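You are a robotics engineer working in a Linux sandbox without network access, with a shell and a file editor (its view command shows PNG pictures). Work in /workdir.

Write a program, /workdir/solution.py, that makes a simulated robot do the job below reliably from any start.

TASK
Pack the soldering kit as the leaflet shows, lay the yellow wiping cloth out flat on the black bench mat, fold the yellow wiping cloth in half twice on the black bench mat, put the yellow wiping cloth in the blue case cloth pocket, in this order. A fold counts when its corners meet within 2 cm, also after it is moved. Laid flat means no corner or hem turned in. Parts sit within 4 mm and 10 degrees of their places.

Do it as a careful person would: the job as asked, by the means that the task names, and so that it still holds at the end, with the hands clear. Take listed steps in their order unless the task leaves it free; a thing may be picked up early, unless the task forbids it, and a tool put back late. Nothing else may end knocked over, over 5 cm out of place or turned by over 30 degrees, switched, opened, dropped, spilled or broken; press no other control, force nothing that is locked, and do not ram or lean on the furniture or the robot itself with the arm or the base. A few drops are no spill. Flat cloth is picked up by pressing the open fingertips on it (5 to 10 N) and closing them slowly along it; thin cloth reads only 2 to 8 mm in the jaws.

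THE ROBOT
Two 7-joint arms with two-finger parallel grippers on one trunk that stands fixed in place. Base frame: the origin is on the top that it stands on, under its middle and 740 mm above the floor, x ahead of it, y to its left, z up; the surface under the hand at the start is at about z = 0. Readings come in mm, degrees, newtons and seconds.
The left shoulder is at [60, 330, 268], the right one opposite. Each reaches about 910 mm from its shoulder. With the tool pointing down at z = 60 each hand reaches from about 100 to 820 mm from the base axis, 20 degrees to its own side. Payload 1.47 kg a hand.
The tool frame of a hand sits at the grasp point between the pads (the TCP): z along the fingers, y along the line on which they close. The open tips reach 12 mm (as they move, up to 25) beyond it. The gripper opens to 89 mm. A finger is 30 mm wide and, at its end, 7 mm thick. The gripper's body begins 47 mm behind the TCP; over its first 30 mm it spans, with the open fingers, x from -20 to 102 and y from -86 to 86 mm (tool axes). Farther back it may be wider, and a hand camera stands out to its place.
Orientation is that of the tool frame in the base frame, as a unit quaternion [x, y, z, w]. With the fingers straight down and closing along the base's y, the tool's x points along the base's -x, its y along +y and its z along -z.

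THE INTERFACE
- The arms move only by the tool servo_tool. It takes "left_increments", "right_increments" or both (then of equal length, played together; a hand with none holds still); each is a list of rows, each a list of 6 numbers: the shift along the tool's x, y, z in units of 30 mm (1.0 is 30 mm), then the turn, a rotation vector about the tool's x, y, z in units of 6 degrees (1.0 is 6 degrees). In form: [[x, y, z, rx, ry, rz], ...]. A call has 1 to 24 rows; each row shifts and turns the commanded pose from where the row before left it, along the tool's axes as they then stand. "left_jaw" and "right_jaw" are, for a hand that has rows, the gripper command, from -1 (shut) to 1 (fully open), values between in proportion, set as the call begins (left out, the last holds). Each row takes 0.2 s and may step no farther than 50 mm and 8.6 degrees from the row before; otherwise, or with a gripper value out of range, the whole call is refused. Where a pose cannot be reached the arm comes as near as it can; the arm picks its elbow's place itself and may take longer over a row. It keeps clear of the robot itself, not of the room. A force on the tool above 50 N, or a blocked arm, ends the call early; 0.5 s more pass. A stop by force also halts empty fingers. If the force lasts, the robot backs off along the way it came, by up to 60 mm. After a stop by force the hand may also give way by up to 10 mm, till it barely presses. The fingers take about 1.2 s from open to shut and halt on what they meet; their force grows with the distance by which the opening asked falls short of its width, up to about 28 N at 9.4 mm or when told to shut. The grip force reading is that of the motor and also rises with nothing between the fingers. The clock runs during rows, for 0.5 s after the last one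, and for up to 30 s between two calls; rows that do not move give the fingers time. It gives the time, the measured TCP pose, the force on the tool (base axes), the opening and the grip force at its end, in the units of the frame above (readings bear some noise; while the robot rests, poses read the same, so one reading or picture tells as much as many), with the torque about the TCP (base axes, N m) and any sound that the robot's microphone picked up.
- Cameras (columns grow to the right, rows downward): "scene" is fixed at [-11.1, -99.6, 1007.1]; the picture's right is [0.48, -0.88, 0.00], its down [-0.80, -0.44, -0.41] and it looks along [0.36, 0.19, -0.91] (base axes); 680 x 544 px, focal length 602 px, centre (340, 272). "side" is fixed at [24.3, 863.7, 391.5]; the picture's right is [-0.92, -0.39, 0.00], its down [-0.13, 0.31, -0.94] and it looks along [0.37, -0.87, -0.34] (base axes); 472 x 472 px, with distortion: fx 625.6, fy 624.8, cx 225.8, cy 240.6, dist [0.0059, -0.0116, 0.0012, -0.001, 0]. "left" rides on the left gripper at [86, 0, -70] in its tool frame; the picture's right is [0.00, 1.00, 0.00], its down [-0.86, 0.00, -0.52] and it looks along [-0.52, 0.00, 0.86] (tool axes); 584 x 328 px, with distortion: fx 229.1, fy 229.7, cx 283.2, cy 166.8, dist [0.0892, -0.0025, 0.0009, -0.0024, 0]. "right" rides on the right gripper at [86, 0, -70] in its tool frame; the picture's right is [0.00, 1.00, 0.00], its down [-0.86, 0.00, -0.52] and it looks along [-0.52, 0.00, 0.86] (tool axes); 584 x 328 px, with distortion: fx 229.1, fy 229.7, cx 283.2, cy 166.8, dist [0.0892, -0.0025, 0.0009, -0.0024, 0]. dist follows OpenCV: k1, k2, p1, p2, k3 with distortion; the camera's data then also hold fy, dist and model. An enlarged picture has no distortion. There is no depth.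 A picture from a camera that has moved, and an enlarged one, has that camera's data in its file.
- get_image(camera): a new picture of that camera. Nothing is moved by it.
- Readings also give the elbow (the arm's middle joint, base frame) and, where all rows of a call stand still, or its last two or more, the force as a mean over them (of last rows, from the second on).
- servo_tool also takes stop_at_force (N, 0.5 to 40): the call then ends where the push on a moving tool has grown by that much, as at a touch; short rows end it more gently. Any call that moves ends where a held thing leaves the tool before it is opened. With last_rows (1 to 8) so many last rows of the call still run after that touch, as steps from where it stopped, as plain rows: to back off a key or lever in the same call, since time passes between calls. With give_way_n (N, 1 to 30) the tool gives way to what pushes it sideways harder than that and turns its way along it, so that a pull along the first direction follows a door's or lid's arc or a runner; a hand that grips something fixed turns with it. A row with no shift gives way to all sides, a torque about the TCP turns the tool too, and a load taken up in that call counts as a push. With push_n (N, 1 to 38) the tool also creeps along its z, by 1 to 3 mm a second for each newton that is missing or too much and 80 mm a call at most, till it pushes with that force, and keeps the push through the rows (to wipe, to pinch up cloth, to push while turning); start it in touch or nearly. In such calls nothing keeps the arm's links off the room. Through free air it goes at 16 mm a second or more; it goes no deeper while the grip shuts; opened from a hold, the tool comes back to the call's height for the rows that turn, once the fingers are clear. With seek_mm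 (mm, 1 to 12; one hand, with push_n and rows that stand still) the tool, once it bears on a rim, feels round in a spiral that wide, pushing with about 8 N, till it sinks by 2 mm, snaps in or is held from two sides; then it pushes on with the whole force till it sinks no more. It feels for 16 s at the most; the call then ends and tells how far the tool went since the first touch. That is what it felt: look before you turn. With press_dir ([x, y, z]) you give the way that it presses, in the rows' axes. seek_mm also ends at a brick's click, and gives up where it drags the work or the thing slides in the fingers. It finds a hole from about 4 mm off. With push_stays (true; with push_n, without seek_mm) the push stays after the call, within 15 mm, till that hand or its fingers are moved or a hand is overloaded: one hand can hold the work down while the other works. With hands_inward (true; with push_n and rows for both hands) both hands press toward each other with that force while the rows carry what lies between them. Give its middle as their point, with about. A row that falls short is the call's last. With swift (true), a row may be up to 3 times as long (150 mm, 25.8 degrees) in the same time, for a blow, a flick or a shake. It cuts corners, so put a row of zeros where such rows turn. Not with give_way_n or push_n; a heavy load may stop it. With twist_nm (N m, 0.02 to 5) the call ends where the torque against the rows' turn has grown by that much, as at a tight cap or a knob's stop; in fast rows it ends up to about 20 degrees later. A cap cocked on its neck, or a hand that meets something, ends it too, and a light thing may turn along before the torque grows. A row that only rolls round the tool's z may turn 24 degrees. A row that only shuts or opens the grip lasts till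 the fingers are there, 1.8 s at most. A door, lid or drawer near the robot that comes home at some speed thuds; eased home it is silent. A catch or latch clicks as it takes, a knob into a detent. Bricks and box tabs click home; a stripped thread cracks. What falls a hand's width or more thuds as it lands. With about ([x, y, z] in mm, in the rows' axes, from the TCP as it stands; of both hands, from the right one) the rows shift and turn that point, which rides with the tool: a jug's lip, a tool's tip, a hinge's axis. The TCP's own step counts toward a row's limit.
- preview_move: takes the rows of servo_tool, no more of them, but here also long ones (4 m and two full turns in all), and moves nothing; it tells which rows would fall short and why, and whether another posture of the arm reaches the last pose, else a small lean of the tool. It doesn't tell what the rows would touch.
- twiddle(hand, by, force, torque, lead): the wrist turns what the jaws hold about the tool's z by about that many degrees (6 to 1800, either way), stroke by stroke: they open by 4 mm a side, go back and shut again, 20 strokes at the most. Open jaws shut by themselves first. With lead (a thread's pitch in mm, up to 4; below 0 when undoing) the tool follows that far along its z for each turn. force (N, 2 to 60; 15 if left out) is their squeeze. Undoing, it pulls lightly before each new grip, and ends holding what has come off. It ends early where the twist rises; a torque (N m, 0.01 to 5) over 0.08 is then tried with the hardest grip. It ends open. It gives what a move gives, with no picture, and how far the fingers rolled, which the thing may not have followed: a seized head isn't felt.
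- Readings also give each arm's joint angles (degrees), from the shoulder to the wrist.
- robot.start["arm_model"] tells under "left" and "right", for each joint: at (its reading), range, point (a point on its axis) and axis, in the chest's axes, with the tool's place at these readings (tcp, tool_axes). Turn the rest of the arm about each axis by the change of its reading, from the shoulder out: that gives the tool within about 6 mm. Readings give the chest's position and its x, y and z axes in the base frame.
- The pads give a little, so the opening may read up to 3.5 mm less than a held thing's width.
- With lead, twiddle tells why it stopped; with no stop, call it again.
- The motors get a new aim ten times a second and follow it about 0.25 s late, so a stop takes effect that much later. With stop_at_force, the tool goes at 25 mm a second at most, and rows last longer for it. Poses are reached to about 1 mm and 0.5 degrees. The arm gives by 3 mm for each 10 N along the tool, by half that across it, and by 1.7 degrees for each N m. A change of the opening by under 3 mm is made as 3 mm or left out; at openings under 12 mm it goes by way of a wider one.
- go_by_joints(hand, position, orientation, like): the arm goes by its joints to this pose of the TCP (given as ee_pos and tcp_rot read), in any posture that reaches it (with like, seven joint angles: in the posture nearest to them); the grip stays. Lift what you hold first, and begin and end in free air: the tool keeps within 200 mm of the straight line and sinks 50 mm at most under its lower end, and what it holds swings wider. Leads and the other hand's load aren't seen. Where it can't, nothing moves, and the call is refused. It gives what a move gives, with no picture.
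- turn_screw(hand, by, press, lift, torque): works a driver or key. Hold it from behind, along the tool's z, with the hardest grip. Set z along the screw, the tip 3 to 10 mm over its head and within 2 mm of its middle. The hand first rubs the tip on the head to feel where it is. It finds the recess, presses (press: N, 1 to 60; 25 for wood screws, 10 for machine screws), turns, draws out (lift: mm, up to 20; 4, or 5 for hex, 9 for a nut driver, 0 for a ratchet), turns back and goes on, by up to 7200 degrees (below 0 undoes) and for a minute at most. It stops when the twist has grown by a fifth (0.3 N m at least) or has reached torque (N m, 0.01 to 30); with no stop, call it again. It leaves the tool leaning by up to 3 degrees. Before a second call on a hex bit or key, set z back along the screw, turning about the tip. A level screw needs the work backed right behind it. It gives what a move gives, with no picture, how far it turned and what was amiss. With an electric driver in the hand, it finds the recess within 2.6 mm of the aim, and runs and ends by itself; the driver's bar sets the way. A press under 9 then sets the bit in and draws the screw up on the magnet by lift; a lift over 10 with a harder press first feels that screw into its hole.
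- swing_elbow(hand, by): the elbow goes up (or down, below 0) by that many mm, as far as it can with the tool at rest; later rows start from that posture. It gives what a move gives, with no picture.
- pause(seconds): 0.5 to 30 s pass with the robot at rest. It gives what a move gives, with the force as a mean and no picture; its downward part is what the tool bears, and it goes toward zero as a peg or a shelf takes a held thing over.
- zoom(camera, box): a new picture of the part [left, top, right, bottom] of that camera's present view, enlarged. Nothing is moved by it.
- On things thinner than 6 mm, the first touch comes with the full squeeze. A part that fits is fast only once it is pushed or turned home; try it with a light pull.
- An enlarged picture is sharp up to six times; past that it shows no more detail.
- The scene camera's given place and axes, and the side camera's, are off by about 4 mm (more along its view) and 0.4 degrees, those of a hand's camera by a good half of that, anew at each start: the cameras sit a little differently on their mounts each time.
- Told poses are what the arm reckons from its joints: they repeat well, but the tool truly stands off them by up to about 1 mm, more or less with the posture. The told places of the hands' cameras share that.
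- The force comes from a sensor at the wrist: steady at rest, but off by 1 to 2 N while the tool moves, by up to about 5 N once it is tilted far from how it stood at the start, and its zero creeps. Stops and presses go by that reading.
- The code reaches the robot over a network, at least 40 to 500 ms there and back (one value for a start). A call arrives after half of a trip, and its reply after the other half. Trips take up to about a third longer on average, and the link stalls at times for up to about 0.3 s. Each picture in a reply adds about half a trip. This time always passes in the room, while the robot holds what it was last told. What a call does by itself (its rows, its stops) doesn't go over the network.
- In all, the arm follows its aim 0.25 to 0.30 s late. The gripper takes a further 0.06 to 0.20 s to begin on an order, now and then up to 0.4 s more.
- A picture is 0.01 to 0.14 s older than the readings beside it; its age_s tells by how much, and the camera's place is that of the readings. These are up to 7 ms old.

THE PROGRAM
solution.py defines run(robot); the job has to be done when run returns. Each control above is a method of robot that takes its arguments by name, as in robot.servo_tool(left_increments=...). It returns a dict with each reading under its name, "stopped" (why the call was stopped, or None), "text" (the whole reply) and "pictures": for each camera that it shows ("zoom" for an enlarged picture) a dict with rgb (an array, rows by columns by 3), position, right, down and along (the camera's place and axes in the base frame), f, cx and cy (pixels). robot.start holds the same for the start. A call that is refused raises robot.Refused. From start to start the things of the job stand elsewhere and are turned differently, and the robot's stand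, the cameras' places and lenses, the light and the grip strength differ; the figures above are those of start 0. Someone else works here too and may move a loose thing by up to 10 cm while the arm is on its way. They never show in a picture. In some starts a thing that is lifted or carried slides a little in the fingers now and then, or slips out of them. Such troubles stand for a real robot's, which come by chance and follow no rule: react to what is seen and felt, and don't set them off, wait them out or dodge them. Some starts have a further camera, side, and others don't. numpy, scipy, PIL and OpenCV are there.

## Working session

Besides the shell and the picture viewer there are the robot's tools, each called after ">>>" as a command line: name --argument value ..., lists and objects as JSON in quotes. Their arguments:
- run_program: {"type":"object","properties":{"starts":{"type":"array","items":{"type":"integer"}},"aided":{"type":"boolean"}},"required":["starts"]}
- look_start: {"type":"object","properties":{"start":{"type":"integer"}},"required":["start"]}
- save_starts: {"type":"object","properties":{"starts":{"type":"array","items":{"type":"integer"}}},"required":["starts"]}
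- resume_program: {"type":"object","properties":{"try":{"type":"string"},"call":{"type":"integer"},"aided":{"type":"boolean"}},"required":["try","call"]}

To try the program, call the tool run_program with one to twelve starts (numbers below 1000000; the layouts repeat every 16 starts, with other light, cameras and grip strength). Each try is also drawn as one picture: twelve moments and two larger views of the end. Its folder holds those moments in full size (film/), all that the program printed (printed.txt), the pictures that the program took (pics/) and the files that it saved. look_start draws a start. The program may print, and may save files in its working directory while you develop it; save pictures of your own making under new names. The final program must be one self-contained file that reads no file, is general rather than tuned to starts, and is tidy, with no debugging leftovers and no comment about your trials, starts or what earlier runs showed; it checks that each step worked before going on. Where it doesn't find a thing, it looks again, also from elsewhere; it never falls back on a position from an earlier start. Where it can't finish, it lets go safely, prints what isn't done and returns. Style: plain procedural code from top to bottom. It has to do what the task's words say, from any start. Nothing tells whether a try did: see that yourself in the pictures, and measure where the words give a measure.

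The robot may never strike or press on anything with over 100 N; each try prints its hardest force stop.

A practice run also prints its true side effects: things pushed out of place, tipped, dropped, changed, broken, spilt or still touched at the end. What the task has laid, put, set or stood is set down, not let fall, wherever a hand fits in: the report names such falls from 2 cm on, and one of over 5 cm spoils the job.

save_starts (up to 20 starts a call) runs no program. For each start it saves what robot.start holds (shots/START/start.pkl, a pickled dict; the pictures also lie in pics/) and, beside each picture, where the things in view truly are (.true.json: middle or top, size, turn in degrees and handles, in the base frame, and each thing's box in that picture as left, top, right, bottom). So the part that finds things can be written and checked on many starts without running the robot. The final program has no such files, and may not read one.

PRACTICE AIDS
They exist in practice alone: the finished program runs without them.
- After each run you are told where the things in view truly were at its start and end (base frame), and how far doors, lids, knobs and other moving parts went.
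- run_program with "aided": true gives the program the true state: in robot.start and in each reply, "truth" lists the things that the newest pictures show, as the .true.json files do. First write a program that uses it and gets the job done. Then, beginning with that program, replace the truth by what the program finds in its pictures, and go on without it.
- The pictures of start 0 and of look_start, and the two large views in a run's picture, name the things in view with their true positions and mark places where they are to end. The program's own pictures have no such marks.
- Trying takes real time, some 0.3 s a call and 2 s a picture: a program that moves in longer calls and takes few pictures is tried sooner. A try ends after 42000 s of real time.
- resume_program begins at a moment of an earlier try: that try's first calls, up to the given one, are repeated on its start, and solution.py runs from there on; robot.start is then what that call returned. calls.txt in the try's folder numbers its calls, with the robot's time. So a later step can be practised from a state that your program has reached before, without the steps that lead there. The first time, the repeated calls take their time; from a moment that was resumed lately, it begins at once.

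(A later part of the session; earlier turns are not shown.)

>>> run_program --starts '[0,1,2,3,4,5,6,7,9,11,13,15]' --aided true

```text
start 0: the program ran to its end; ended at 404 s after 269 calls; force stops 0; side effects: sk box is still touched; picture: runs/009_start0/film.png
truly, at the start (base frame, mm): orange gas can middle [416.0, -84.0, 55.0], turned -84.0 degrees; heat gel bottle middle [418.0, 152.0, 40.0], turned -45.0 degrees; red fitting brush middle [262.0, 80.0, 13.0], turned -93.0 degrees; blue fitting brush middle [235.0, 25.0, 13.0], turned -85.0 degrees; small flux tin middle [388.0, 42.0, 18.0], turned 101.0 degrees; green solder reel middle [335.0, 143.0, 23.0], turned 116.0 degrees; red tape spool middle [408.0, -26.0, 14.0], turned -177.0 degrees; brown abrasive block middle [288.0, -53.0, 15.0], turned -81.0 degrees; small olive box middle [221.0, 145.0, 16.0], turned 37.0 degrees; yellow wiping cloth middle [309.0, -221.0, 6.0], its own corners [[175.0, -148.0, 3.0], [168.0, -327.0, 1.0], [441.0, -354.0, 1.0], [446.0, -119.0, 4.0]], 64% lying open; black bench mat top [322.0, 0.0, 2.0], turned 90.0 degrees; blue case cloth pocket top [431.0, 330.0, 4.0], turned 90.0 degrees; soldering kit leaflet middle [595.0, -10.0, 133.0], turned -90.0 degrees; yellow pipe tail middle [363.0, -386.0, 49.0], turned 90.0 degrees; blue pipe tail middle [311.0, -386.0, 49.0], turned 90.0 degrees; blue soldering case middle [345.0, 330.0, 19.0], turned -90.0 degrees
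truly, at the end (base frame, mm): orange gas can middle [314.0, 403.0, 57.0], turned -85.0 degrees; heat gel bottle middle [313.0, 344.0, 42.0], turned -45.0 degrees; red fitting brush middle [314.0, 292.0, 64.0], turned -179.0 degrees; blue fitting brush middle [315.0, 248.0, 64.0], turned 180.0 degrees; small flux tin middle [388.0, 42.0, 18.0], turned 101.0 degrees; green solder reel middle [252.0, 326.0, 25.0], turned 132.0 degrees; red tape spool middle [251.0, 257.0, 16.0], turned -177.0 degrees; brown abrasive block middle [288.0, -53.0, 15.0], turned -81.0 degrees; small olive box middle [331.0, -589.0, 325.0], turned 150.0 degrees; yellow wiping cloth middle [309.0, -221.0, 6.0], its own corners [[175.0, -148.0, 3.0], [168.0, -327.0, 1.0], [441.0, -354.0, 1.0], [446.0, -119.0, 4.0]], 64% lying open; black bench mat top [322.0, 0.0, 2.0], turned 90.0 degrees; blue case cloth pocket top [431.0, 330.0, 4.0], turned 90.0 degrees; manifold leaflet middle [509.0, -670.0, 133.0], turned -90.0 degrees; new cartridge middle [205.0, 665.0, 30.0], turned 90.0 degrees; blue pipe tail middle [311.0, -386.0, 49.0], turned 90.0 degrees; yellow pipe tail middle [363.0, -386.0, 49.0], turned 90.0 degrees
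Not done: stuck

start 1: the program ran to its end; ended at 344 s after 257 calls; force stops 0; side effects: none; picture: runs/009_start1/film.png
truly, at the start (base frame, mm): orange gas can middle [440.0, -15.0, 55.0], turned 139.0 degrees; heat gel bottle middle [247.0, -41.0, 40.0], turned -171.0 degrees; red fitting brush middle [275.0, 75.0, 13.0], turned -90.0 degrees; blue fitting brush middle [287.0, 26.0, 13.0], turned -93.0 degrees; small flux tin middle [424.0, 115.0, 18.0], turned -41.0 degrees; green solder reel middle [227.0, 134.0, 23.0], turned 167.0 degrees; red tape spool middle [327.0, 139.0, 14.0], turned 10.0 degrees; brown abrasive block middle [147.0, 41.0, 15.0], turned 78.0 degrees; small olive box middle [148.0, 140.0, 16.0], turned -98.0 degrees; yellow wiping cloth middle [303.0, -231.0, 9.0], its own corners [[169.0, -156.0, 3.0], [162.0, -336.0, 1.0], [435.0, -362.0, 1.0], [440.0, -127.0, 3.0]], 64% lying open; black bench mat top [322.0, 0.0, 2.0], turned 90.0 degrees; blue case cloth pocket top [431.0, 330.0, 4.0], turned 90.0 degrees; soldering kit leaflet middle [595.0, -10.0, 133.0], turned -90.0 degrees; blue soldering case middle [345.0, 330.0, 19.0], turned -90.0 degrees; yellow pipe tail middle [363.0, -386.0, 49.0], turned 90.0 degrees; blue pipe tail middle [311.0, -386.0, 49.0], turned 90.0 degrees
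truly, at the end (base frame, mm): orange gas can middle [315.0, 404.0, 57.0], turned 139.0 degrees; heat gel bottle middle [316.0, 343.0, 42.0], turned -171.0 degrees; red fitting brush middle [315.0, 293.0, 64.0], turned 176.0 degrees; blue fitting brush middle [315.0, 249.0, 64.0], turned 180.0 degrees; small flux tin middle [424.0, 115.0, 18.0], turned -41.0 degrees; green solder reel middle [251.0, 328.0, 25.0], turned 180.0 degrees; red tape spool middle [252.0, 258.0, 16.0], turned 27.0 degrees; brown abrasive block middle [147.0, 41.0, 15.0], turned 78.0 degrees; small olive box middle [196.0, 277.0, 18.0], turned -89.0 degrees; yellow wiping cloth middle [303.0, -231.0, 9.0], its own corners [[169.0, -156.0, 3.0], [162.0, -336.0, 1.0], [435.0, -362.0, 1.0], [440.0, -127.0, 3.0]], 64% lying open; black bench mat top [322.0, 0.0, 2.0], turned 90.0 degrees; blue case cloth pocket top [432.0, 330.0, 4.0], turned 90.0 degrees; manifold leaflet middle [509.0, -670.0, 133.0], turned -90.0 degrees; new cartridge middle [205.0, 665.0, 30.0], turned 90.0 degrees; push-fit stop end middle [194.0, -553.0, 15.0], turned 90.0 degrees; pressure reducer leaflet middle [468.0, 805.0, 133.0], turned -90.0 degrees

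start 2: the program ran to its end; ended at 460 s after 280 calls; force stops 0; side effects: none; picture: runs/009_start2/film.png
truly, at the start (base frame, mm): orange gas can middle [353.0, -46.0, 55.0], turned 63.0 degrees; heat gel bottle middle [300.0, 157.0, 40.0], turned 151.0 degrees; red fitting brush middle [269.0, 68.0, 13.0], turned -103.0 degrees; blue fitting brush middle [240.0, -13.0, 13.0], turned -92.0 degrees; small flux tin middle [386.0, 68.0, 18.0], turned -91.0 degrees; green solder reel middle [393.0, 159.0, 23.0], turned 167.0 degrees; red tape spool middle [424.0, -3.0, 14.0], turned -36.0 degrees; brown abrasive block middle [174.0, -62.0, 15.0], turned -7.0 degrees; small olive box middle [197.0, 145.0, 16.0], turned -27.0 degrees; yellow wiping cloth middle [309.0, -221.0, 6.0], its own corners [[175.0, -148.0, 3.0], [168.0, -327.0, 1.0], [441.0, -354.0, 1.0], [446.0, -119.0, 4.0]], 64% lying open; black bench mat top [322.0, 0.0, 2.0], turned 90.0 degrees; blue case cloth pocket top [431.0, 330.0, 4.0], turned 90.0 degrees; soldering kit leaflet middle [595.0, -10.0, 133.0], turned -90.0 degrees; yellow pipe tail middle [363.0, -386.0, 49.0], turned 90.0 degrees; blue pipe tail middle [311.0, -386.0, 49.0], turned 90.0 degrees; red pipe tail middle [259.0, -386.0, 49.0], turned 90.0 degrees
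truly, at the end (base frame, mm): orange gas can middle [315.0, 404.0, 57.0], turned 63.0 degrees; heat gel bottle middle [314.0, 342.0, 42.0], turned 150.0 degrees; red fitting brush middle [315.0, 291.0, 64.0], turned 179.0 degrees; blue fitting brush middle [315.0, 248.0, 64.0], turned -160.0 degrees; small flux tin middle [251.0, 399.0, 20.0], turned -92.0 degrees; green solder reel middle [251.0, 326.0, 25.0], turned 153.0 degrees; red tape spool middle [251.0, 257.0, 16.0], turned -117.0 degrees; brown abrasive block middle [174.0, -62.0, 15.0], turned -7.0 degrees; small olive box middle [195.0, 275.0, 18.0], turned -90.0 degrees; yellow wiping cloth middle [309.0, -221.0, 6.0], its own corners [[175.0, -148.0, 3.0], [168.0, -327.0, 1.0], [441.0, -354.0, 1.0], [446.0, -119.0, 4.0]], 64% lying open; black bench mat top [322.0, 0.0, 2.0], turned 90.0 degrees; blue case cloth pocket top [431.0, 329.0, 4.0], turned 90.0 degrees; manifold leaflet middle [509.0, -670.0, 133.0], turned -90.0 degrees; new cartridge middle [205.0, 665.0, 30.0], turned 90.0 degrees; push-fit stop end middle [194.0, -553.0, 15.0], turned 90.0 degrees; blue pipe tail middle [311.0, -386.0, 49.0], turned 90.0 degrees

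start 3: the program ran to its end; ended at 390 s after 480 calls; force stops 0; side effects: none; picture: runs/009_start3/film.png
truly, at the start (base frame, mm): orange gas can middle [390.0, 126.0, 55.0], turned 40.0 degrees; heat gel bottle middle [376.0, 191.0, 40.0], turned 178.0 degrees; red fitting brush middle [274.0, 161.0, 13.0], turned -105.0 degrees; blue fitting brush middle [270.0, 102.0, 13.0], turned -94.0 degrees; small flux tin middle [361.0, 23.0, 18.0], turned -59.0 degrees; green solder reel middle [417.0, 265.0, 23.0], turned 90.0 degrees; red tape spool middle [172.0, 187.0, 14.0], turned -177.0 degrees; brown abrasive block middle [213.0, 31.0, 15.0], turned -50.0 degrees; small olive box middle [217.0, 251.0, 16.0], turned -154.0 degrees; yellow wiping cloth middle [257.0, -123.0, 10.0], its own corners [[124.0, -45.0, 1.0], [117.0, -227.0, 1.0], [390.0, -250.0, 1.0], [392.0, -16.0, 3.0]], 64% lying open; black bench mat top [322.0, 100.0, 2.0], turned 90.0 degrees; blue case cloth pocket top [431.0, 430.0, 4.0], turned 90.0 degrees; soldering kit leaflet middle [595.0, 90.0, 133.0], turned -90.0 degrees; blue soldering case middle [345.0, 430.0, 19.0], turned -90.0 degrees; yellow pipe tail middle [363.0, -286.0, 49.0], turned 90.0 degrees; blue pipe tail middle [311.0, -286.0, 49.0], turned 90.0 degrees
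truly, at the end (base frame, mm): orange gas can middle [314.0, 503.0, 57.0], turned 59.0 degrees; heat gel bottle middle [376.0, 191.0, 40.0], turned 178.0 degrees; red fitting brush middle [274.0, 161.0, 13.0], turned -105.0 degrees; blue fitting brush middle [315.0, 348.0, 64.0], turned 162.0 degrees; small flux tin middle [251.0, 500.0, 20.0], turned -44.0 degrees; green solder reel middle [253.0, 426.0, 25.0], turned 90.0 degrees; red tape spool middle [172.0, 187.0, 14.0], turned -177.0 degrees; brown abrasive block middle [213.0, 31.0, 15.0], turned -50.0 degrees; small olive box middle [217.0, 251.0, 16.0], turned -154.0 degrees; yellow wiping cloth middle [257.0, -123.0, 10.0], its own corners [[124.0, -45.0, 1.0], [117.0, -227.0, 1.0], [390.0, -250.0, 1.0], [392.0, -16.0, 3.0]], 64% lying open; black bench mat top [322.0, 100.0, 2.0], turned 90.0 degrees; blue case cloth pocket top [431.0, 430.0, 4.0], turned 90.0 degrees; manifold leaflet middle [509.0, -570.0, 133.0], turned -90.0 degrees; yellow valve handle middle [188.0, -610.0, 10.0], turned -99.0 degrees; blue soldering case middle [345.0, 430.0, 19.0], turned -90.0 degrees; white pipe liner middle [311.0, -334.0, 17.0], turned 90.0 degrees

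start 4: the program ran to its end; ended at 168 s after 108 calls; force stops 0; side effects: sk brush red is still touched; picture: runs/009_start4/film.png
truly, at the start (base frame, mm): orange gas can middle [437.0, 115.0, 55.0], turned 47.0 degrees; heat gel bottle middle [234.0, 137.0, 40.0], turned 13.0 degrees; red fitting brush middle [278.0, 68.0, 13.0], turned -98.0 degrees; blue fitting brush middle [273.0, 4.0, 13.0], turned -80.0 degrees; small flux tin middle [424.0, -73.0, 18.0], turned 137.0 degrees; green solder reel middle [349.0, 143.0, 23.0], turned -91.0 degrees; red tape spool middle [253.0, -90.0, 14.0], turned -122.0 degrees; brown abrasive block middle [158.0, 26.0, 15.0], turned -56.0 degrees; small olive box middle [383.0, 38.0, 16.0], turned 100.0 degrees; yellow wiping cloth middle [309.0, -221.0, 6.0], its own corners [[175.0, -148.0, 3.0], [168.0, -327.0, 1.0], [441.0, -354.0, 1.0], [446.0, -119.0, 4.0]], 64% lying open; black bench mat top [322.0, 0.0, 2.0], turned 90.0 degrees; blue case cloth pocket top [431.0, 330.0, 4.0], turned 90.0 degrees; blue soldering case middle [345.0, 330.0, 19.0], turned -90.0 degrees; yellow pipe tail middle [363.0, -386.0, 49.0], turned 90.0 degrees; soldering kit leaflet middle [595.0, -10.0, 133.0], turned -90.0 degrees; blue pipe tail middle [311.0, -386.0, 49.0], turned 90.0 degrees
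truly, at the end (base frame, mm): orange gas can middle [314.0, 404.0, 57.0], turned 47.0 degrees; heat gel bottle middle [314.0, 342.0, 42.0], turned 13.0 degrees; red fitting brush middle [327.0, -586.0, 330.0], turned -120.0 degrees; blue fitting brush middle [273.0, 4.0, 13.0], turned -80.0 degrees; small flux tin middle [424.0, -73.0, 18.0], turned 137.0 degrees; green solder reel middle [349.0, 143.0, 23.0], turned -91.0 degrees; red tape spool middle [253.0, -90.0, 14.0], turned -122.0 degrees; brown abrasive block middle [158.0, 26.0, 15.0], turned -56.0 degrees; small olive box middle [383.0, 38.0, 16.0], turned 100.0 degrees; yellow wiping cloth middle [309.0, -221.0, 6.0], its own corners [[175.0, -148.0, 3.0], [168.0, -327.0, 1.0], [441.0, -354.0, 1.0], [446.0, -119.0, 4.0]], 64% lying open; black bench mat top [322.0, 0.0, 2.0], turned 90.0 degrees; blue case cloth pocket top [431.0, 330.0, 4.0], turned 90.0 degrees; manifold leaflet middle [509.0, -670.0, 133.0], turned -90.0 degrees; new cartridge middle [205.0, 665.0, 30.0], turned 90.0 degrees; push-fit stop end middle [194.0, -553.0, 15.0], turned 90.0 degrees; blue pipe tail middle [311.0, -386.0, 49.0], turned 90.0 degrees
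Not done: stuck

start 5: the program ran to its end; ended at 428 s after 375 calls; force stops 0; side effects: sk box is still touched; picture: runs/009_start5/film.png
truly, at the start (base frame, mm): orange gas can middle [145.0, -132.0, 54.0], turned -35.0 degrees; heat gel bottle middle [379.0, -120.0, 40.0], turned -20.0 degrees; red fitting brush middle [277.0, -82.0, 13.0], turned -87.0 degrees; blue fitting brush middle [264.0, -140.0, 13.0], turned -88.0 degrees; small flux tin middle [361.0, -231.0, 18.0], turned -56.0 degrees; green solder reel middle [396.0, -11.0, 23.0], turned 60.0 degrees; red tape spool middle [308.0, -7.0, 14.0], turned 142.0 degrees; brown abrasive block middle [266.0, -235.0, 15.0], turned 95.0 degrees; small olive box middle [193.0, 25.0, 16.0], turned -14.0 degrees; yellow wiping cloth middle [297.0, -385.0, 9.0], its own corners [[164.0, -305.0, 3.0], [154.0, -486.0, 1.0], [426.0, -516.0, 1.0], [434.0, -282.0, 3.0]], 64% lying open; black bench mat top [323.0, -150.0, 2.0], turned 90.0 degrees; blue case cloth pocket top [431.0, 180.0, 4.0], turned 90.0 degrees; yellow pipe tail middle [363.0, -536.0, 49.0], turned 90.0 degrees; blue pipe tail middle [311.0, -536.0, 49.0], turned 90.0 degrees; soldering kit leaflet middle [595.0, -160.0, 133.0], turned -90.0 degrees; white pipe liner middle [363.0, -584.0, 17.0], turned 90.0 degrees
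truly, at the end (base frame, mm): orange gas can middle [145.0, -132.0, 54.0], turned -35.0 degrees; heat gel bottle middle [314.0, 194.0, 42.0], turned -5.0 degrees; red fitting brush middle [277.0, -82.0, 13.0], turned -87.0 degrees; blue fitting brush middle [264.0, -140.0, 13.0], turned -88.0 degrees; small flux tin middle [361.0, -231.0, 18.0], turned -56.0 degrees; green solder reel middle [251.0, 177.0, 25.0], turned 45.0 degrees; red tape spool middle [251.0, 107.0, 16.0], turned 126.0 degrees; brown abrasive block middle [266.0, -235.0, 15.0], turned 95.0 degrees; small olive box middle [328.0, 589.0, 323.0], turned -150.0 degrees; yellow wiping cloth middle [297.0, -385.0, 9.0], its own corners [[164.0, -305.0, 3.0], [154.0, -486.0, 1.0], [426.0, -516.0, 1.0], [434.0, -282.0, 3.0]], 64% lying open; black bench mat top [323.0, -150.0, 2.0], turned 90.0 degrees; blue case cloth pocket top [431.0, 180.0, 4.0], turned 90.0 degrees; pressure reducer leaflet middle [468.0, 655.0, 133.0], turned -90.0 degrees; blue pipe tail middle [311.0, -536.0, 49.0], turned 90.0 degrees; yellow pipe tail middle [363.0, -536.0, 49.0], turned 90.0 degrees; red pipe tail middle [259.0, -536.0, 49.0], turned 90.0 degrees
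Not done: stuck

start 6: the program ran to its end; ended at 324 s after 261 calls; force stops 0; side effects: none; picture: runs/009_start6/film.png
truly, at the start (base frame, mm): orange gas can middle [426.0, -42.0, 55.0], turned -14.0 degrees; heat gel bottle middle [400.0, 42.0, 40.0], turned 58.0 degrees; red fitting brush middle [299.0, 77.0, 13.0], turned -91.0 degrees; blue fitting brush middle [295.0, 28.0, 13.0], turned -90.0 degrees; small flux tin middle [338.0, -61.0, 18.0], turned -90.0 degrees; green solder reel middle [388.0, 146.0, 23.0], turned -134.0 degrees; red tape spool middle [233.0, -70.0, 14.0], turned 8.0 degrees; brown abrasive block middle [169.0, -12.0, 15.0], turned 106.0 degrees; small olive box middle [293.0, 140.0, 16.0], turned -148.0 degrees; yellow wiping cloth middle [309.0, -221.0, 6.0], its own corners [[175.0, -148.0, 3.0], [167.0, -327.0, 1.0], [441.0, -354.0, 1.0], [446.0, -120.0, 4.0]], 64% lying open; black bench mat top [322.0, 0.0, 2.0], turned 90.0 degrees; blue case cloth pocket top [431.0, 330.0, 4.0], turned 90.0 degrees; soldering kit leaflet middle [595.0, -10.0, 133.0], turned -90.0 degrees; blue soldering case middle [345.0, 330.0, 19.0], turned -90.0 degrees; yellow pipe tail middle [363.0, -386.0, 49.0], turned 90.0 degrees; blue pipe tail middle [311.0, -386.0, 49.0], turned 90.0 degrees
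truly, at the end (base frame, mm): orange gas can middle [314.0, 403.0, 57.0], turned -14.0 degrees; heat gel bottle middle [315.0, 343.0, 42.0], turned 58.0 degrees; red fitting brush middle [315.0, 292.0, 64.0], turned -178.0 degrees; blue fitting brush middle [315.0, 248.0, 64.0], turned -166.0 degrees; small flux tin middle [338.0, -61.0, 18.0], turned -90.0 degrees; green solder reel middle [252.0, 326.0, 25.0], turned -119.0 degrees; red tape spool middle [251.0, 257.0, 16.0], turned 25.0 degrees; brown abrasive block middle [169.0, -12.0, 15.0], turned 106.0 degrees; small olive box middle [195.0, 275.0, 18.0], turned -90.0 degrees; yellow wiping cloth middle [309.0, -221.0, 6.0], its own corners [[175.0, -148.0, 3.0], [167.0, -327.0, 1.0], [441.0, -354.0, 1.0], [446.0, -120.0, 4.0]], 64% lying open; black bench mat top [322.0, 0.0, 2.0], turned 90.0 degrees; blue case cloth pocket top [431.0, 330.0, 4.0], turned 90.0 degrees; manifold leaflet middle [509.0, -670.0, 133.0], turned -90.0 degrees; new cartridge middle [205.0, 665.0, 30.0], turned 90.0 degrees; push-fit stop end middle [194.0, -553.0, 15.0], turned 90.0 degrees; blue pipe tail middle [311.0, -386.0, 49.0], turned 90.0 degrees

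start 7: the program ran to its end; ended at 286 s after 236 calls; force stops 0; side effects: sk box is still touched; picture: runs/009_start7/film.png
truly, at the start (base frame, mm): orange gas can middle [412.0, 37.0, 55.0], turned 143.0 degrees; heat gel bottle middle [316.0, 139.0, 40.0], turned -6.0 degrees; red fitting brush middle [275.0, 75.0, 13.0], turned -90.0 degrees; blue fitting brush middle [299.0, 27.0, 13.0], turned -87.0 degrees; small flux tin middle [343.0, -44.0, 18.0], turned 78.0 degrees; green solder reel middle [194.0, 127.0, 23.0], turned 86.0 degrees; red tape spool middle [417.0, 113.0, 14.0], turned -161.0 degrees; brown abrasive block middle [213.0, -64.0, 15.0], turned -103.0 degrees; small olive box middle [252.0, 148.0, 16.0], turned -88.0 degrees; yellow wiping cloth middle [321.0, -236.0, 10.0], its own corners [[188.0, -158.0, 3.0], [180.0, -338.0, 1.0], [453.0, -365.0, 1.0], [459.0, -132.0, 3.0]], 64% lying open; black bench mat top [322.0, 0.0, 2.0], turned 90.0 degrees; blue case cloth pocket top [431.0, 330.0, 4.0], turned 90.0 degrees; soldering kit leaflet middle [595.0, -10.0, 133.0], turned -90.0 degrees; blue soldering case middle [345.0, 330.0, 19.0], turned -90.0 degrees; yellow pipe tail middle [363.0, -386.0, 49.0], turned 90.0 degrees; blue pipe tail middle [311.0, -386.0, 49.0], turned 90.0 degrees
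truly, at the end (base frame, mm): orange gas can middle [314.0, 404.0, 57.0], turned 138.0 degrees; heat gel bottle middle [314.0, 343.0, 42.0], turned -6.0 degrees; red fitting brush middle [315.0, 292.0, 64.0], turned -180.0 degrees; blue fitting brush middle [315.0, 247.0, 64.0], turned -180.0 degrees; small flux tin middle [343.0, -44.0, 18.0], turned 78.0 degrees; green solder reel middle [252.0, 326.0, 25.0], turned 101.0 degrees; red tape spool middle [251.0, 256.0, 16.0], turned -147.0 degrees; brown abrasive block middle [213.0, -64.0, 15.0], turned -103.0 degrees; small olive box middle [330.0, -589.0, 325.0], turned -30.0 degrees; yellow wiping cloth middle [321.0, -236.0, 10.0], its own corners [[188.0, -158.0, 3.0], [180.0, -338.0, 1.0], [453.0, -365.0, 1.0], [459.0, -132.0, 3.0]], 64% lying open; black bench mat top [322.0, 0.0, 2.0], turned 90.0 degrees; blue case cloth pocket top [431.0, 330.0, 4.0], turned 90.0 degrees; manifold leaflet middle [509.0, -670.0, 133.0], turned -90.0 degrees; new cartridge middle [205.0, 665.0, 30.0], turned 90.0 degrees; push-fit stop end middle [194.0, -553.0, 15.0], turned 90.0 degrees; blue pipe tail middle [311.0, -386.0, 49.0], turned 90.0 degrees
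Not done: stuck

start 9: the program ran to its end; ended at 267 s after 255 calls; force stops 0; side effects: none; picture: runs/009_start9/film.png
truly, at the start (base frame, mm): orange gas can middle [422.0, 76.0, 55.0], turned -108.0 degrees; heat gel bottle middle [442.0, 143.0, 40.0], turned -30.0 degrees; red fitting brush middle [272.0, 73.0, 13.0], turned -88.0 degrees; blue fitting brush middle [283.0, 17.0, 13.0], turned -102.0 degrees; small flux tin middle [434.0, -56.0, 18.0], turned -84.0 degrees; green solder reel middle [345.0, 158.0, 23.0], turned -143.0 degrees; red tape spool middle [342.0, -101.0, 14.0], turned 2.0 degrees; brown abrasive block middle [157.0, -32.0, 15.0], turned 14.0 degrees; small olive box middle [204.0, 136.0, 16.0], turned -97.0 degrees; yellow wiping cloth middle [309.0, -221.0, 6.0], its own corners [[175.0, -148.0, 3.0], [168.0, -327.0, 1.0], [441.0, -354.0, 1.0], [446.0, -119.0, 4.0]], 64% lying open; black bench mat top [322.0, 0.0, 2.0], turned 90.0 degrees; blue case cloth pocket top [431.0, 330.0, 4.0], turned 90.0 degrees; blue soldering case middle [345.0, 330.0, 19.0], turned -90.0 degrees; soldering kit leaflet middle [595.0, -10.0, 133.0], turned -90.0 degrees; yellow pipe tail middle [363.0, -386.0, 49.0], turned 90.0 degrees; blue pipe tail middle [311.0, -386.0, 49.0], turned 90.0 degrees
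truly, at the end (base frame, mm): orange gas can middle [314.0, 404.0, 57.0], turned -109.0 degrees; heat gel bottle middle [314.0, 343.0, 42.0], turned -30.0 degrees; red fitting brush middle [315.0, 292.0, 64.0], turned -180.0 degrees; blue fitting brush middle [315.0, 248.0, 64.0], turned -179.0 degrees; small flux tin middle [434.0, -56.0, 18.0], turned -84.0 degrees; green solder reel middle [252.0, 326.0, 25.0], turned -129.0 degrees; red tape spool middle [252.0, 258.0, 16.0], turned 18.0 degrees; brown abrasive block middle [157.0, -32.0, 15.0], turned 14.0 degrees; small olive box middle [196.0, 276.0, 18.0], turned -91.0 degrees; yellow wiping cloth middle [309.0, -220.0, 6.0], its own corners [[175.0, -148.0, 3.0], [168.0, -327.0, 1.0], [441.0, -354.0, 1.0], [446.0, -119.0, 4.0]], 64% lying open; black bench mat top [322.0, 0.0, 2.0], turned 90.0 degrees; blue case cloth pocket top [431.0, 330.0, 4.0], turned 90.0 degrees; manifold leaflet middle [509.0, -670.0, 133.0], turned -90.0 degrees; new cartridge middle [205.0, 665.0, 30.0], turned 90.0 degrees; push-fit stop end middle [194.0, -553.0, 15.0], turned 90.0 degrees; blue pipe tail middle [311.0, -386.0, 49.0], turned 90.0 degrees

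start 11: the program ran to its end; ended at 246 s after 341 calls; force stops 0; side effects: none; picture: runs/009_start11/film.png
truly, at the start (base frame, mm): orange gas can middle [417.0, -236.0, 55.0], turned -126.0 degrees; heat gel bottle middle [177.0, -150.0, 40.0], turned 168.0 degrees; red fitting brush middle [275.0, -120.0, 13.0], turned -89.0 degrees; blue fitting brush middle [278.0, -178.0, 13.0], turned -83.0 degrees; small flux tin middle [385.0, -163.0, 18.0], turned 90.0 degrees; green solder reel middle [430.0, -90.0, 23.0], turned 159.0 degrees; red tape spool middle [346.0, -257.0, 14.0], turned 71.0 degrees; brown abrasive block middle [208.0, -238.0, 15.0], turned 170.0 degrees; small olive box middle [268.0, -49.0, 16.0], turned -135.0 degrees; yellow wiping cloth middle [309.0, -421.0, 6.0], its own corners [[175.0, -348.0, 3.0], [167.0, -527.0, 1.0], [441.0, -554.0, 1.0], [446.0, -320.0, 4.0]], 64% lying open; black bench mat top [322.0, -200.0, 2.0], turned 90.0 degrees; blue case cloth pocket top [431.0, 130.0, 4.0], turned 90.0 degrees; yellow pipe tail middle [363.0, -586.0, 49.0], turned 90.0 degrees; soldering kit leaflet middle [595.0, -210.0, 133.0], turned -90.0 degrees; blue pipe tail middle [311.0, -586.0, 49.0], turned 90.0 degrees; red pipe tail middle [259.0, -586.0, 49.0], turned 90.0 degrees
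truly, at the end (base frame, mm): orange gas can middle [417.0, -236.0, 55.0], turned -126.0 degrees; heat gel bottle middle [177.0, -150.0, 40.0], turned 168.0 degrees; red fitting brush middle [275.0, -120.0, 13.0], turned -89.0 degrees; blue fitting brush middle [278.0, -178.0, 13.0], turned -83.0 degrees; small flux tin middle [251.0, 199.0, 20.0], turned 45.0 degrees; green solder reel middle [252.0, 126.0, 25.0], turned 145.0 degrees; red tape spool middle [346.0, -257.0, 14.0], turned 71.0 degrees; brown abrasive block middle [208.0, -238.0, 15.0], turned 170.0 degrees; small olive box middle [196.0, 74.0, 18.0], turned -90.0 degrees; yellow wiping cloth middle [309.0, -421.0, 6.0], its own corners [[175.0, -348.0, 3.0], [167.0, -527.0, 1.0], [441.0, -554.0, 1.0], [446.0, -320.0, 4.0]], 64% lying open; black bench mat top [322.0, -200.0, 2.0], turned 90.0 degrees; blue case cloth pocket top [431.0, 130.0, 4.0], turned 90.0 degrees; pressure reducer leaflet middle [469.0, 605.0, 133.0], turned -90.0 degrees; blue pipe tail middle [311.0, -586.0, 49.0], turned 90.0 degrees; yellow pipe tail middle [363.0, -586.0, 49.0], turned 90.0 degrees; red pipe tail middle [259.0, -586.0, 49.0], turned 90.0 degrees

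start 13: the program ran to its end; ended at 279 s after 194 calls; force stops 0; side effects: sk reel is still touched; picture: runs/009_start13/film.png
truly, at the start (base frame, mm): orange gas can middle [250.0, 136.0, 55.0], turned -14.0 degrees; heat gel bottle middle [410.0, 126.0, 40.0], turned 23.0 degrees; red fitting brush middle [288.0, 69.0, 13.0], turned -90.0 degrees; blue fitting brush middle [286.0, -3.0, 13.0], turned -90.0 degrees; small flux tin middle [402.0, 56.0, 18.0], turned -2.0 degrees; green solder reel middle [356.0, -70.0, 23.0], turned 85.0 degrees; red tape spool middle [154.0, 45.0, 14.0], turned 54.0 degrees; brown abrasive block middle [247.0, -91.0, 15.0], turned -33.0 degrees; small olive box middle [165.0, 146.0, 16.0], turned -16.0 degrees; yellow wiping cloth middle [339.0, -221.0, 10.0], its own corners [[207.0, -139.0, 3.0], [196.0, -319.0, 1.0], [468.0, -352.0, 1.0], [479.0, -119.0, 3.0]], 64% lying open; black bench mat top [323.0, 0.0, 2.0], turned 90.0 degrees; blue case cloth pocket top [431.0, 330.0, 4.0], turned 90.0 degrees; blue soldering case middle [345.0, 330.0, 19.0], turned -90.0 degrees; soldering kit leaflet middle [595.0, -10.0, 133.0], turned -90.0 degrees; yellow pipe tail middle [363.0, -386.0, 49.0], turned 90.0 degrees; blue pipe tail middle [311.0, -386.0, 49.0], turned 90.0 degrees
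truly, at the end (base frame, mm): orange gas can middle [314.0, 402.0, 57.0], turned -14.0 degrees; heat gel bottle middle [314.0, 342.0, 42.0], turned 23.0 degrees; red fitting brush middle [315.0, 292.0, 64.0], turned 179.0 degrees; blue fitting brush middle [315.0, 248.0, 64.0], turned 178.0 degrees; small flux tin middle [402.0, 56.0, 18.0], turned -2.0 degrees; green solder reel middle [326.0, -587.0, 331.0], turned 70.0 degrees; red tape spool middle [252.0, 256.0, 16.0], turned 66.0 degrees; brown abrasive block middle [247.0, -91.0, 15.0], turned -33.0 degrees; small olive box middle [165.0, 146.0, 16.0], turned -16.0 degrees; yellow wiping cloth middle [339.0, -221.0, 10.0], its own corners [[207.0, -139.0, 3.0], [196.0, -319.0, 1.0], [468.0, -352.0, 1.0], [479.0, -119.0, 3.0]], 64% lying open; black bench mat top [323.0, 0.0, 2.0], turned 90.0 degrees; blue case cloth pocket top [431.0, 330.0, 4.0], turned 90.0 degrees; manifold leaflet middle [509.0, -670.0, 133.0], turned -90.0 degrees; new cartridge middle [205.0, 665.0, 30.0], turned 90.0 degrees; push-fit stop end middle [194.0, -553.0, 15.0], turned 90.0 degrees; blue pipe tail middle [311.0, -386.0, 49.0], turned 90.0 degrees
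Not done: stuck

start 15: the program ran to its end; ended at 345 s after 333 calls; force stops 0; side effects: none; picture: runs/009_start15/film.png
truly, at the start (base frame, mm): orange gas can middle [439.0, -145.0, 55.0], turned 21.0 degrees; heat gel bottle middle [458.0, 14.0, 40.0], turned 153.0 degrees; red fitting brush middle [272.0, -26.0, 13.0], turned -97.0 degrees; blue fitting brush middle [237.0, -79.0, 13.0], turned -85.0 degrees; small flux tin middle [353.0, -159.0, 18.0], turned -89.0 degrees; green solder reel middle [388.0, -37.0, 23.0], turned -59.0 degrees; red tape spool middle [203.0, 37.0, 14.0], turned -10.0 degrees; brown abrasive block middle [301.0, 50.0, 15.0], turned -175.0 degrees; small olive box middle [260.0, -192.0, 16.0], turned -12.0 degrees; yellow wiping cloth middle [309.0, -321.0, 6.0], its own corners [[175.0, -248.0, 3.0], [168.0, -427.0, 1.0], [441.0, -454.0, 1.0], [446.0, -219.0, 4.0]], 64% lying open; black bench mat top [323.0, -100.0, 2.0], turned 90.0 degrees; blue case cloth pocket top [431.0, 230.0, 4.0], turned 90.0 degrees; yellow pipe tail middle [363.0, -486.0, 49.0], turned 90.0 degrees; soldering kit leaflet middle [595.0, -110.0, 133.0], turned -90.0 degrees; blue pipe tail middle [311.0, -486.0, 49.0], turned 90.0 degrees; blue soldering case middle [345.0, 230.0, 19.0], turned -90.0 degrees
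truly, at the end (base frame, mm): orange gas can middle [315.0, 305.0, 57.0], turned 21.0 degrees; heat gel bottle middle [314.0, 243.0, 42.0], turned 153.0 degrees; red fitting brush middle [315.0, 193.0, 64.0], turned -89.0 degrees; blue fitting brush middle [314.0, 148.0, 64.0], turned 106.0 degrees; small flux tin middle [353.0, -159.0, 18.0], turned -89.0 degrees; green solder reel middle [252.0, 226.0, 25.0], turned -74.0 degrees; red tape spool middle [252.0, 158.0, 16.0], turned -26.0 degrees; brown abrasive block middle [196.0, 276.0, 24.0], turned -90.0 degrees; small olive box middle [195.0, 175.0, 18.0], turned -91.0 degrees; yellow wiping cloth middle [309.0, -321.0, 6.0], its own corners [[175.0, -248.0, 3.0], [168.0, -427.0, 1.0], [441.0, -454.0, 1.0], [446.0, -219.0, 4.0]], 64% lying open; black bench mat top [323.0, -100.0, 2.0], turned 90.0 degrees; blue case cloth pocket top [431.0, 230.0, 4.0], turned 90.0 degrees; blue pipe tail middle [311.0, -486.0, 49.0], turned 90.0 degrees; pressure reducer leaflet middle [468.0, 705.0, 133.0], turned -90.0 degrees; yellow pipe tail middle [363.0, -486.0, 49.0], turned 90.0 degrees; red pipe tail middle [259.0, -486.0, 49.0], turned 90.0 degrees
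```

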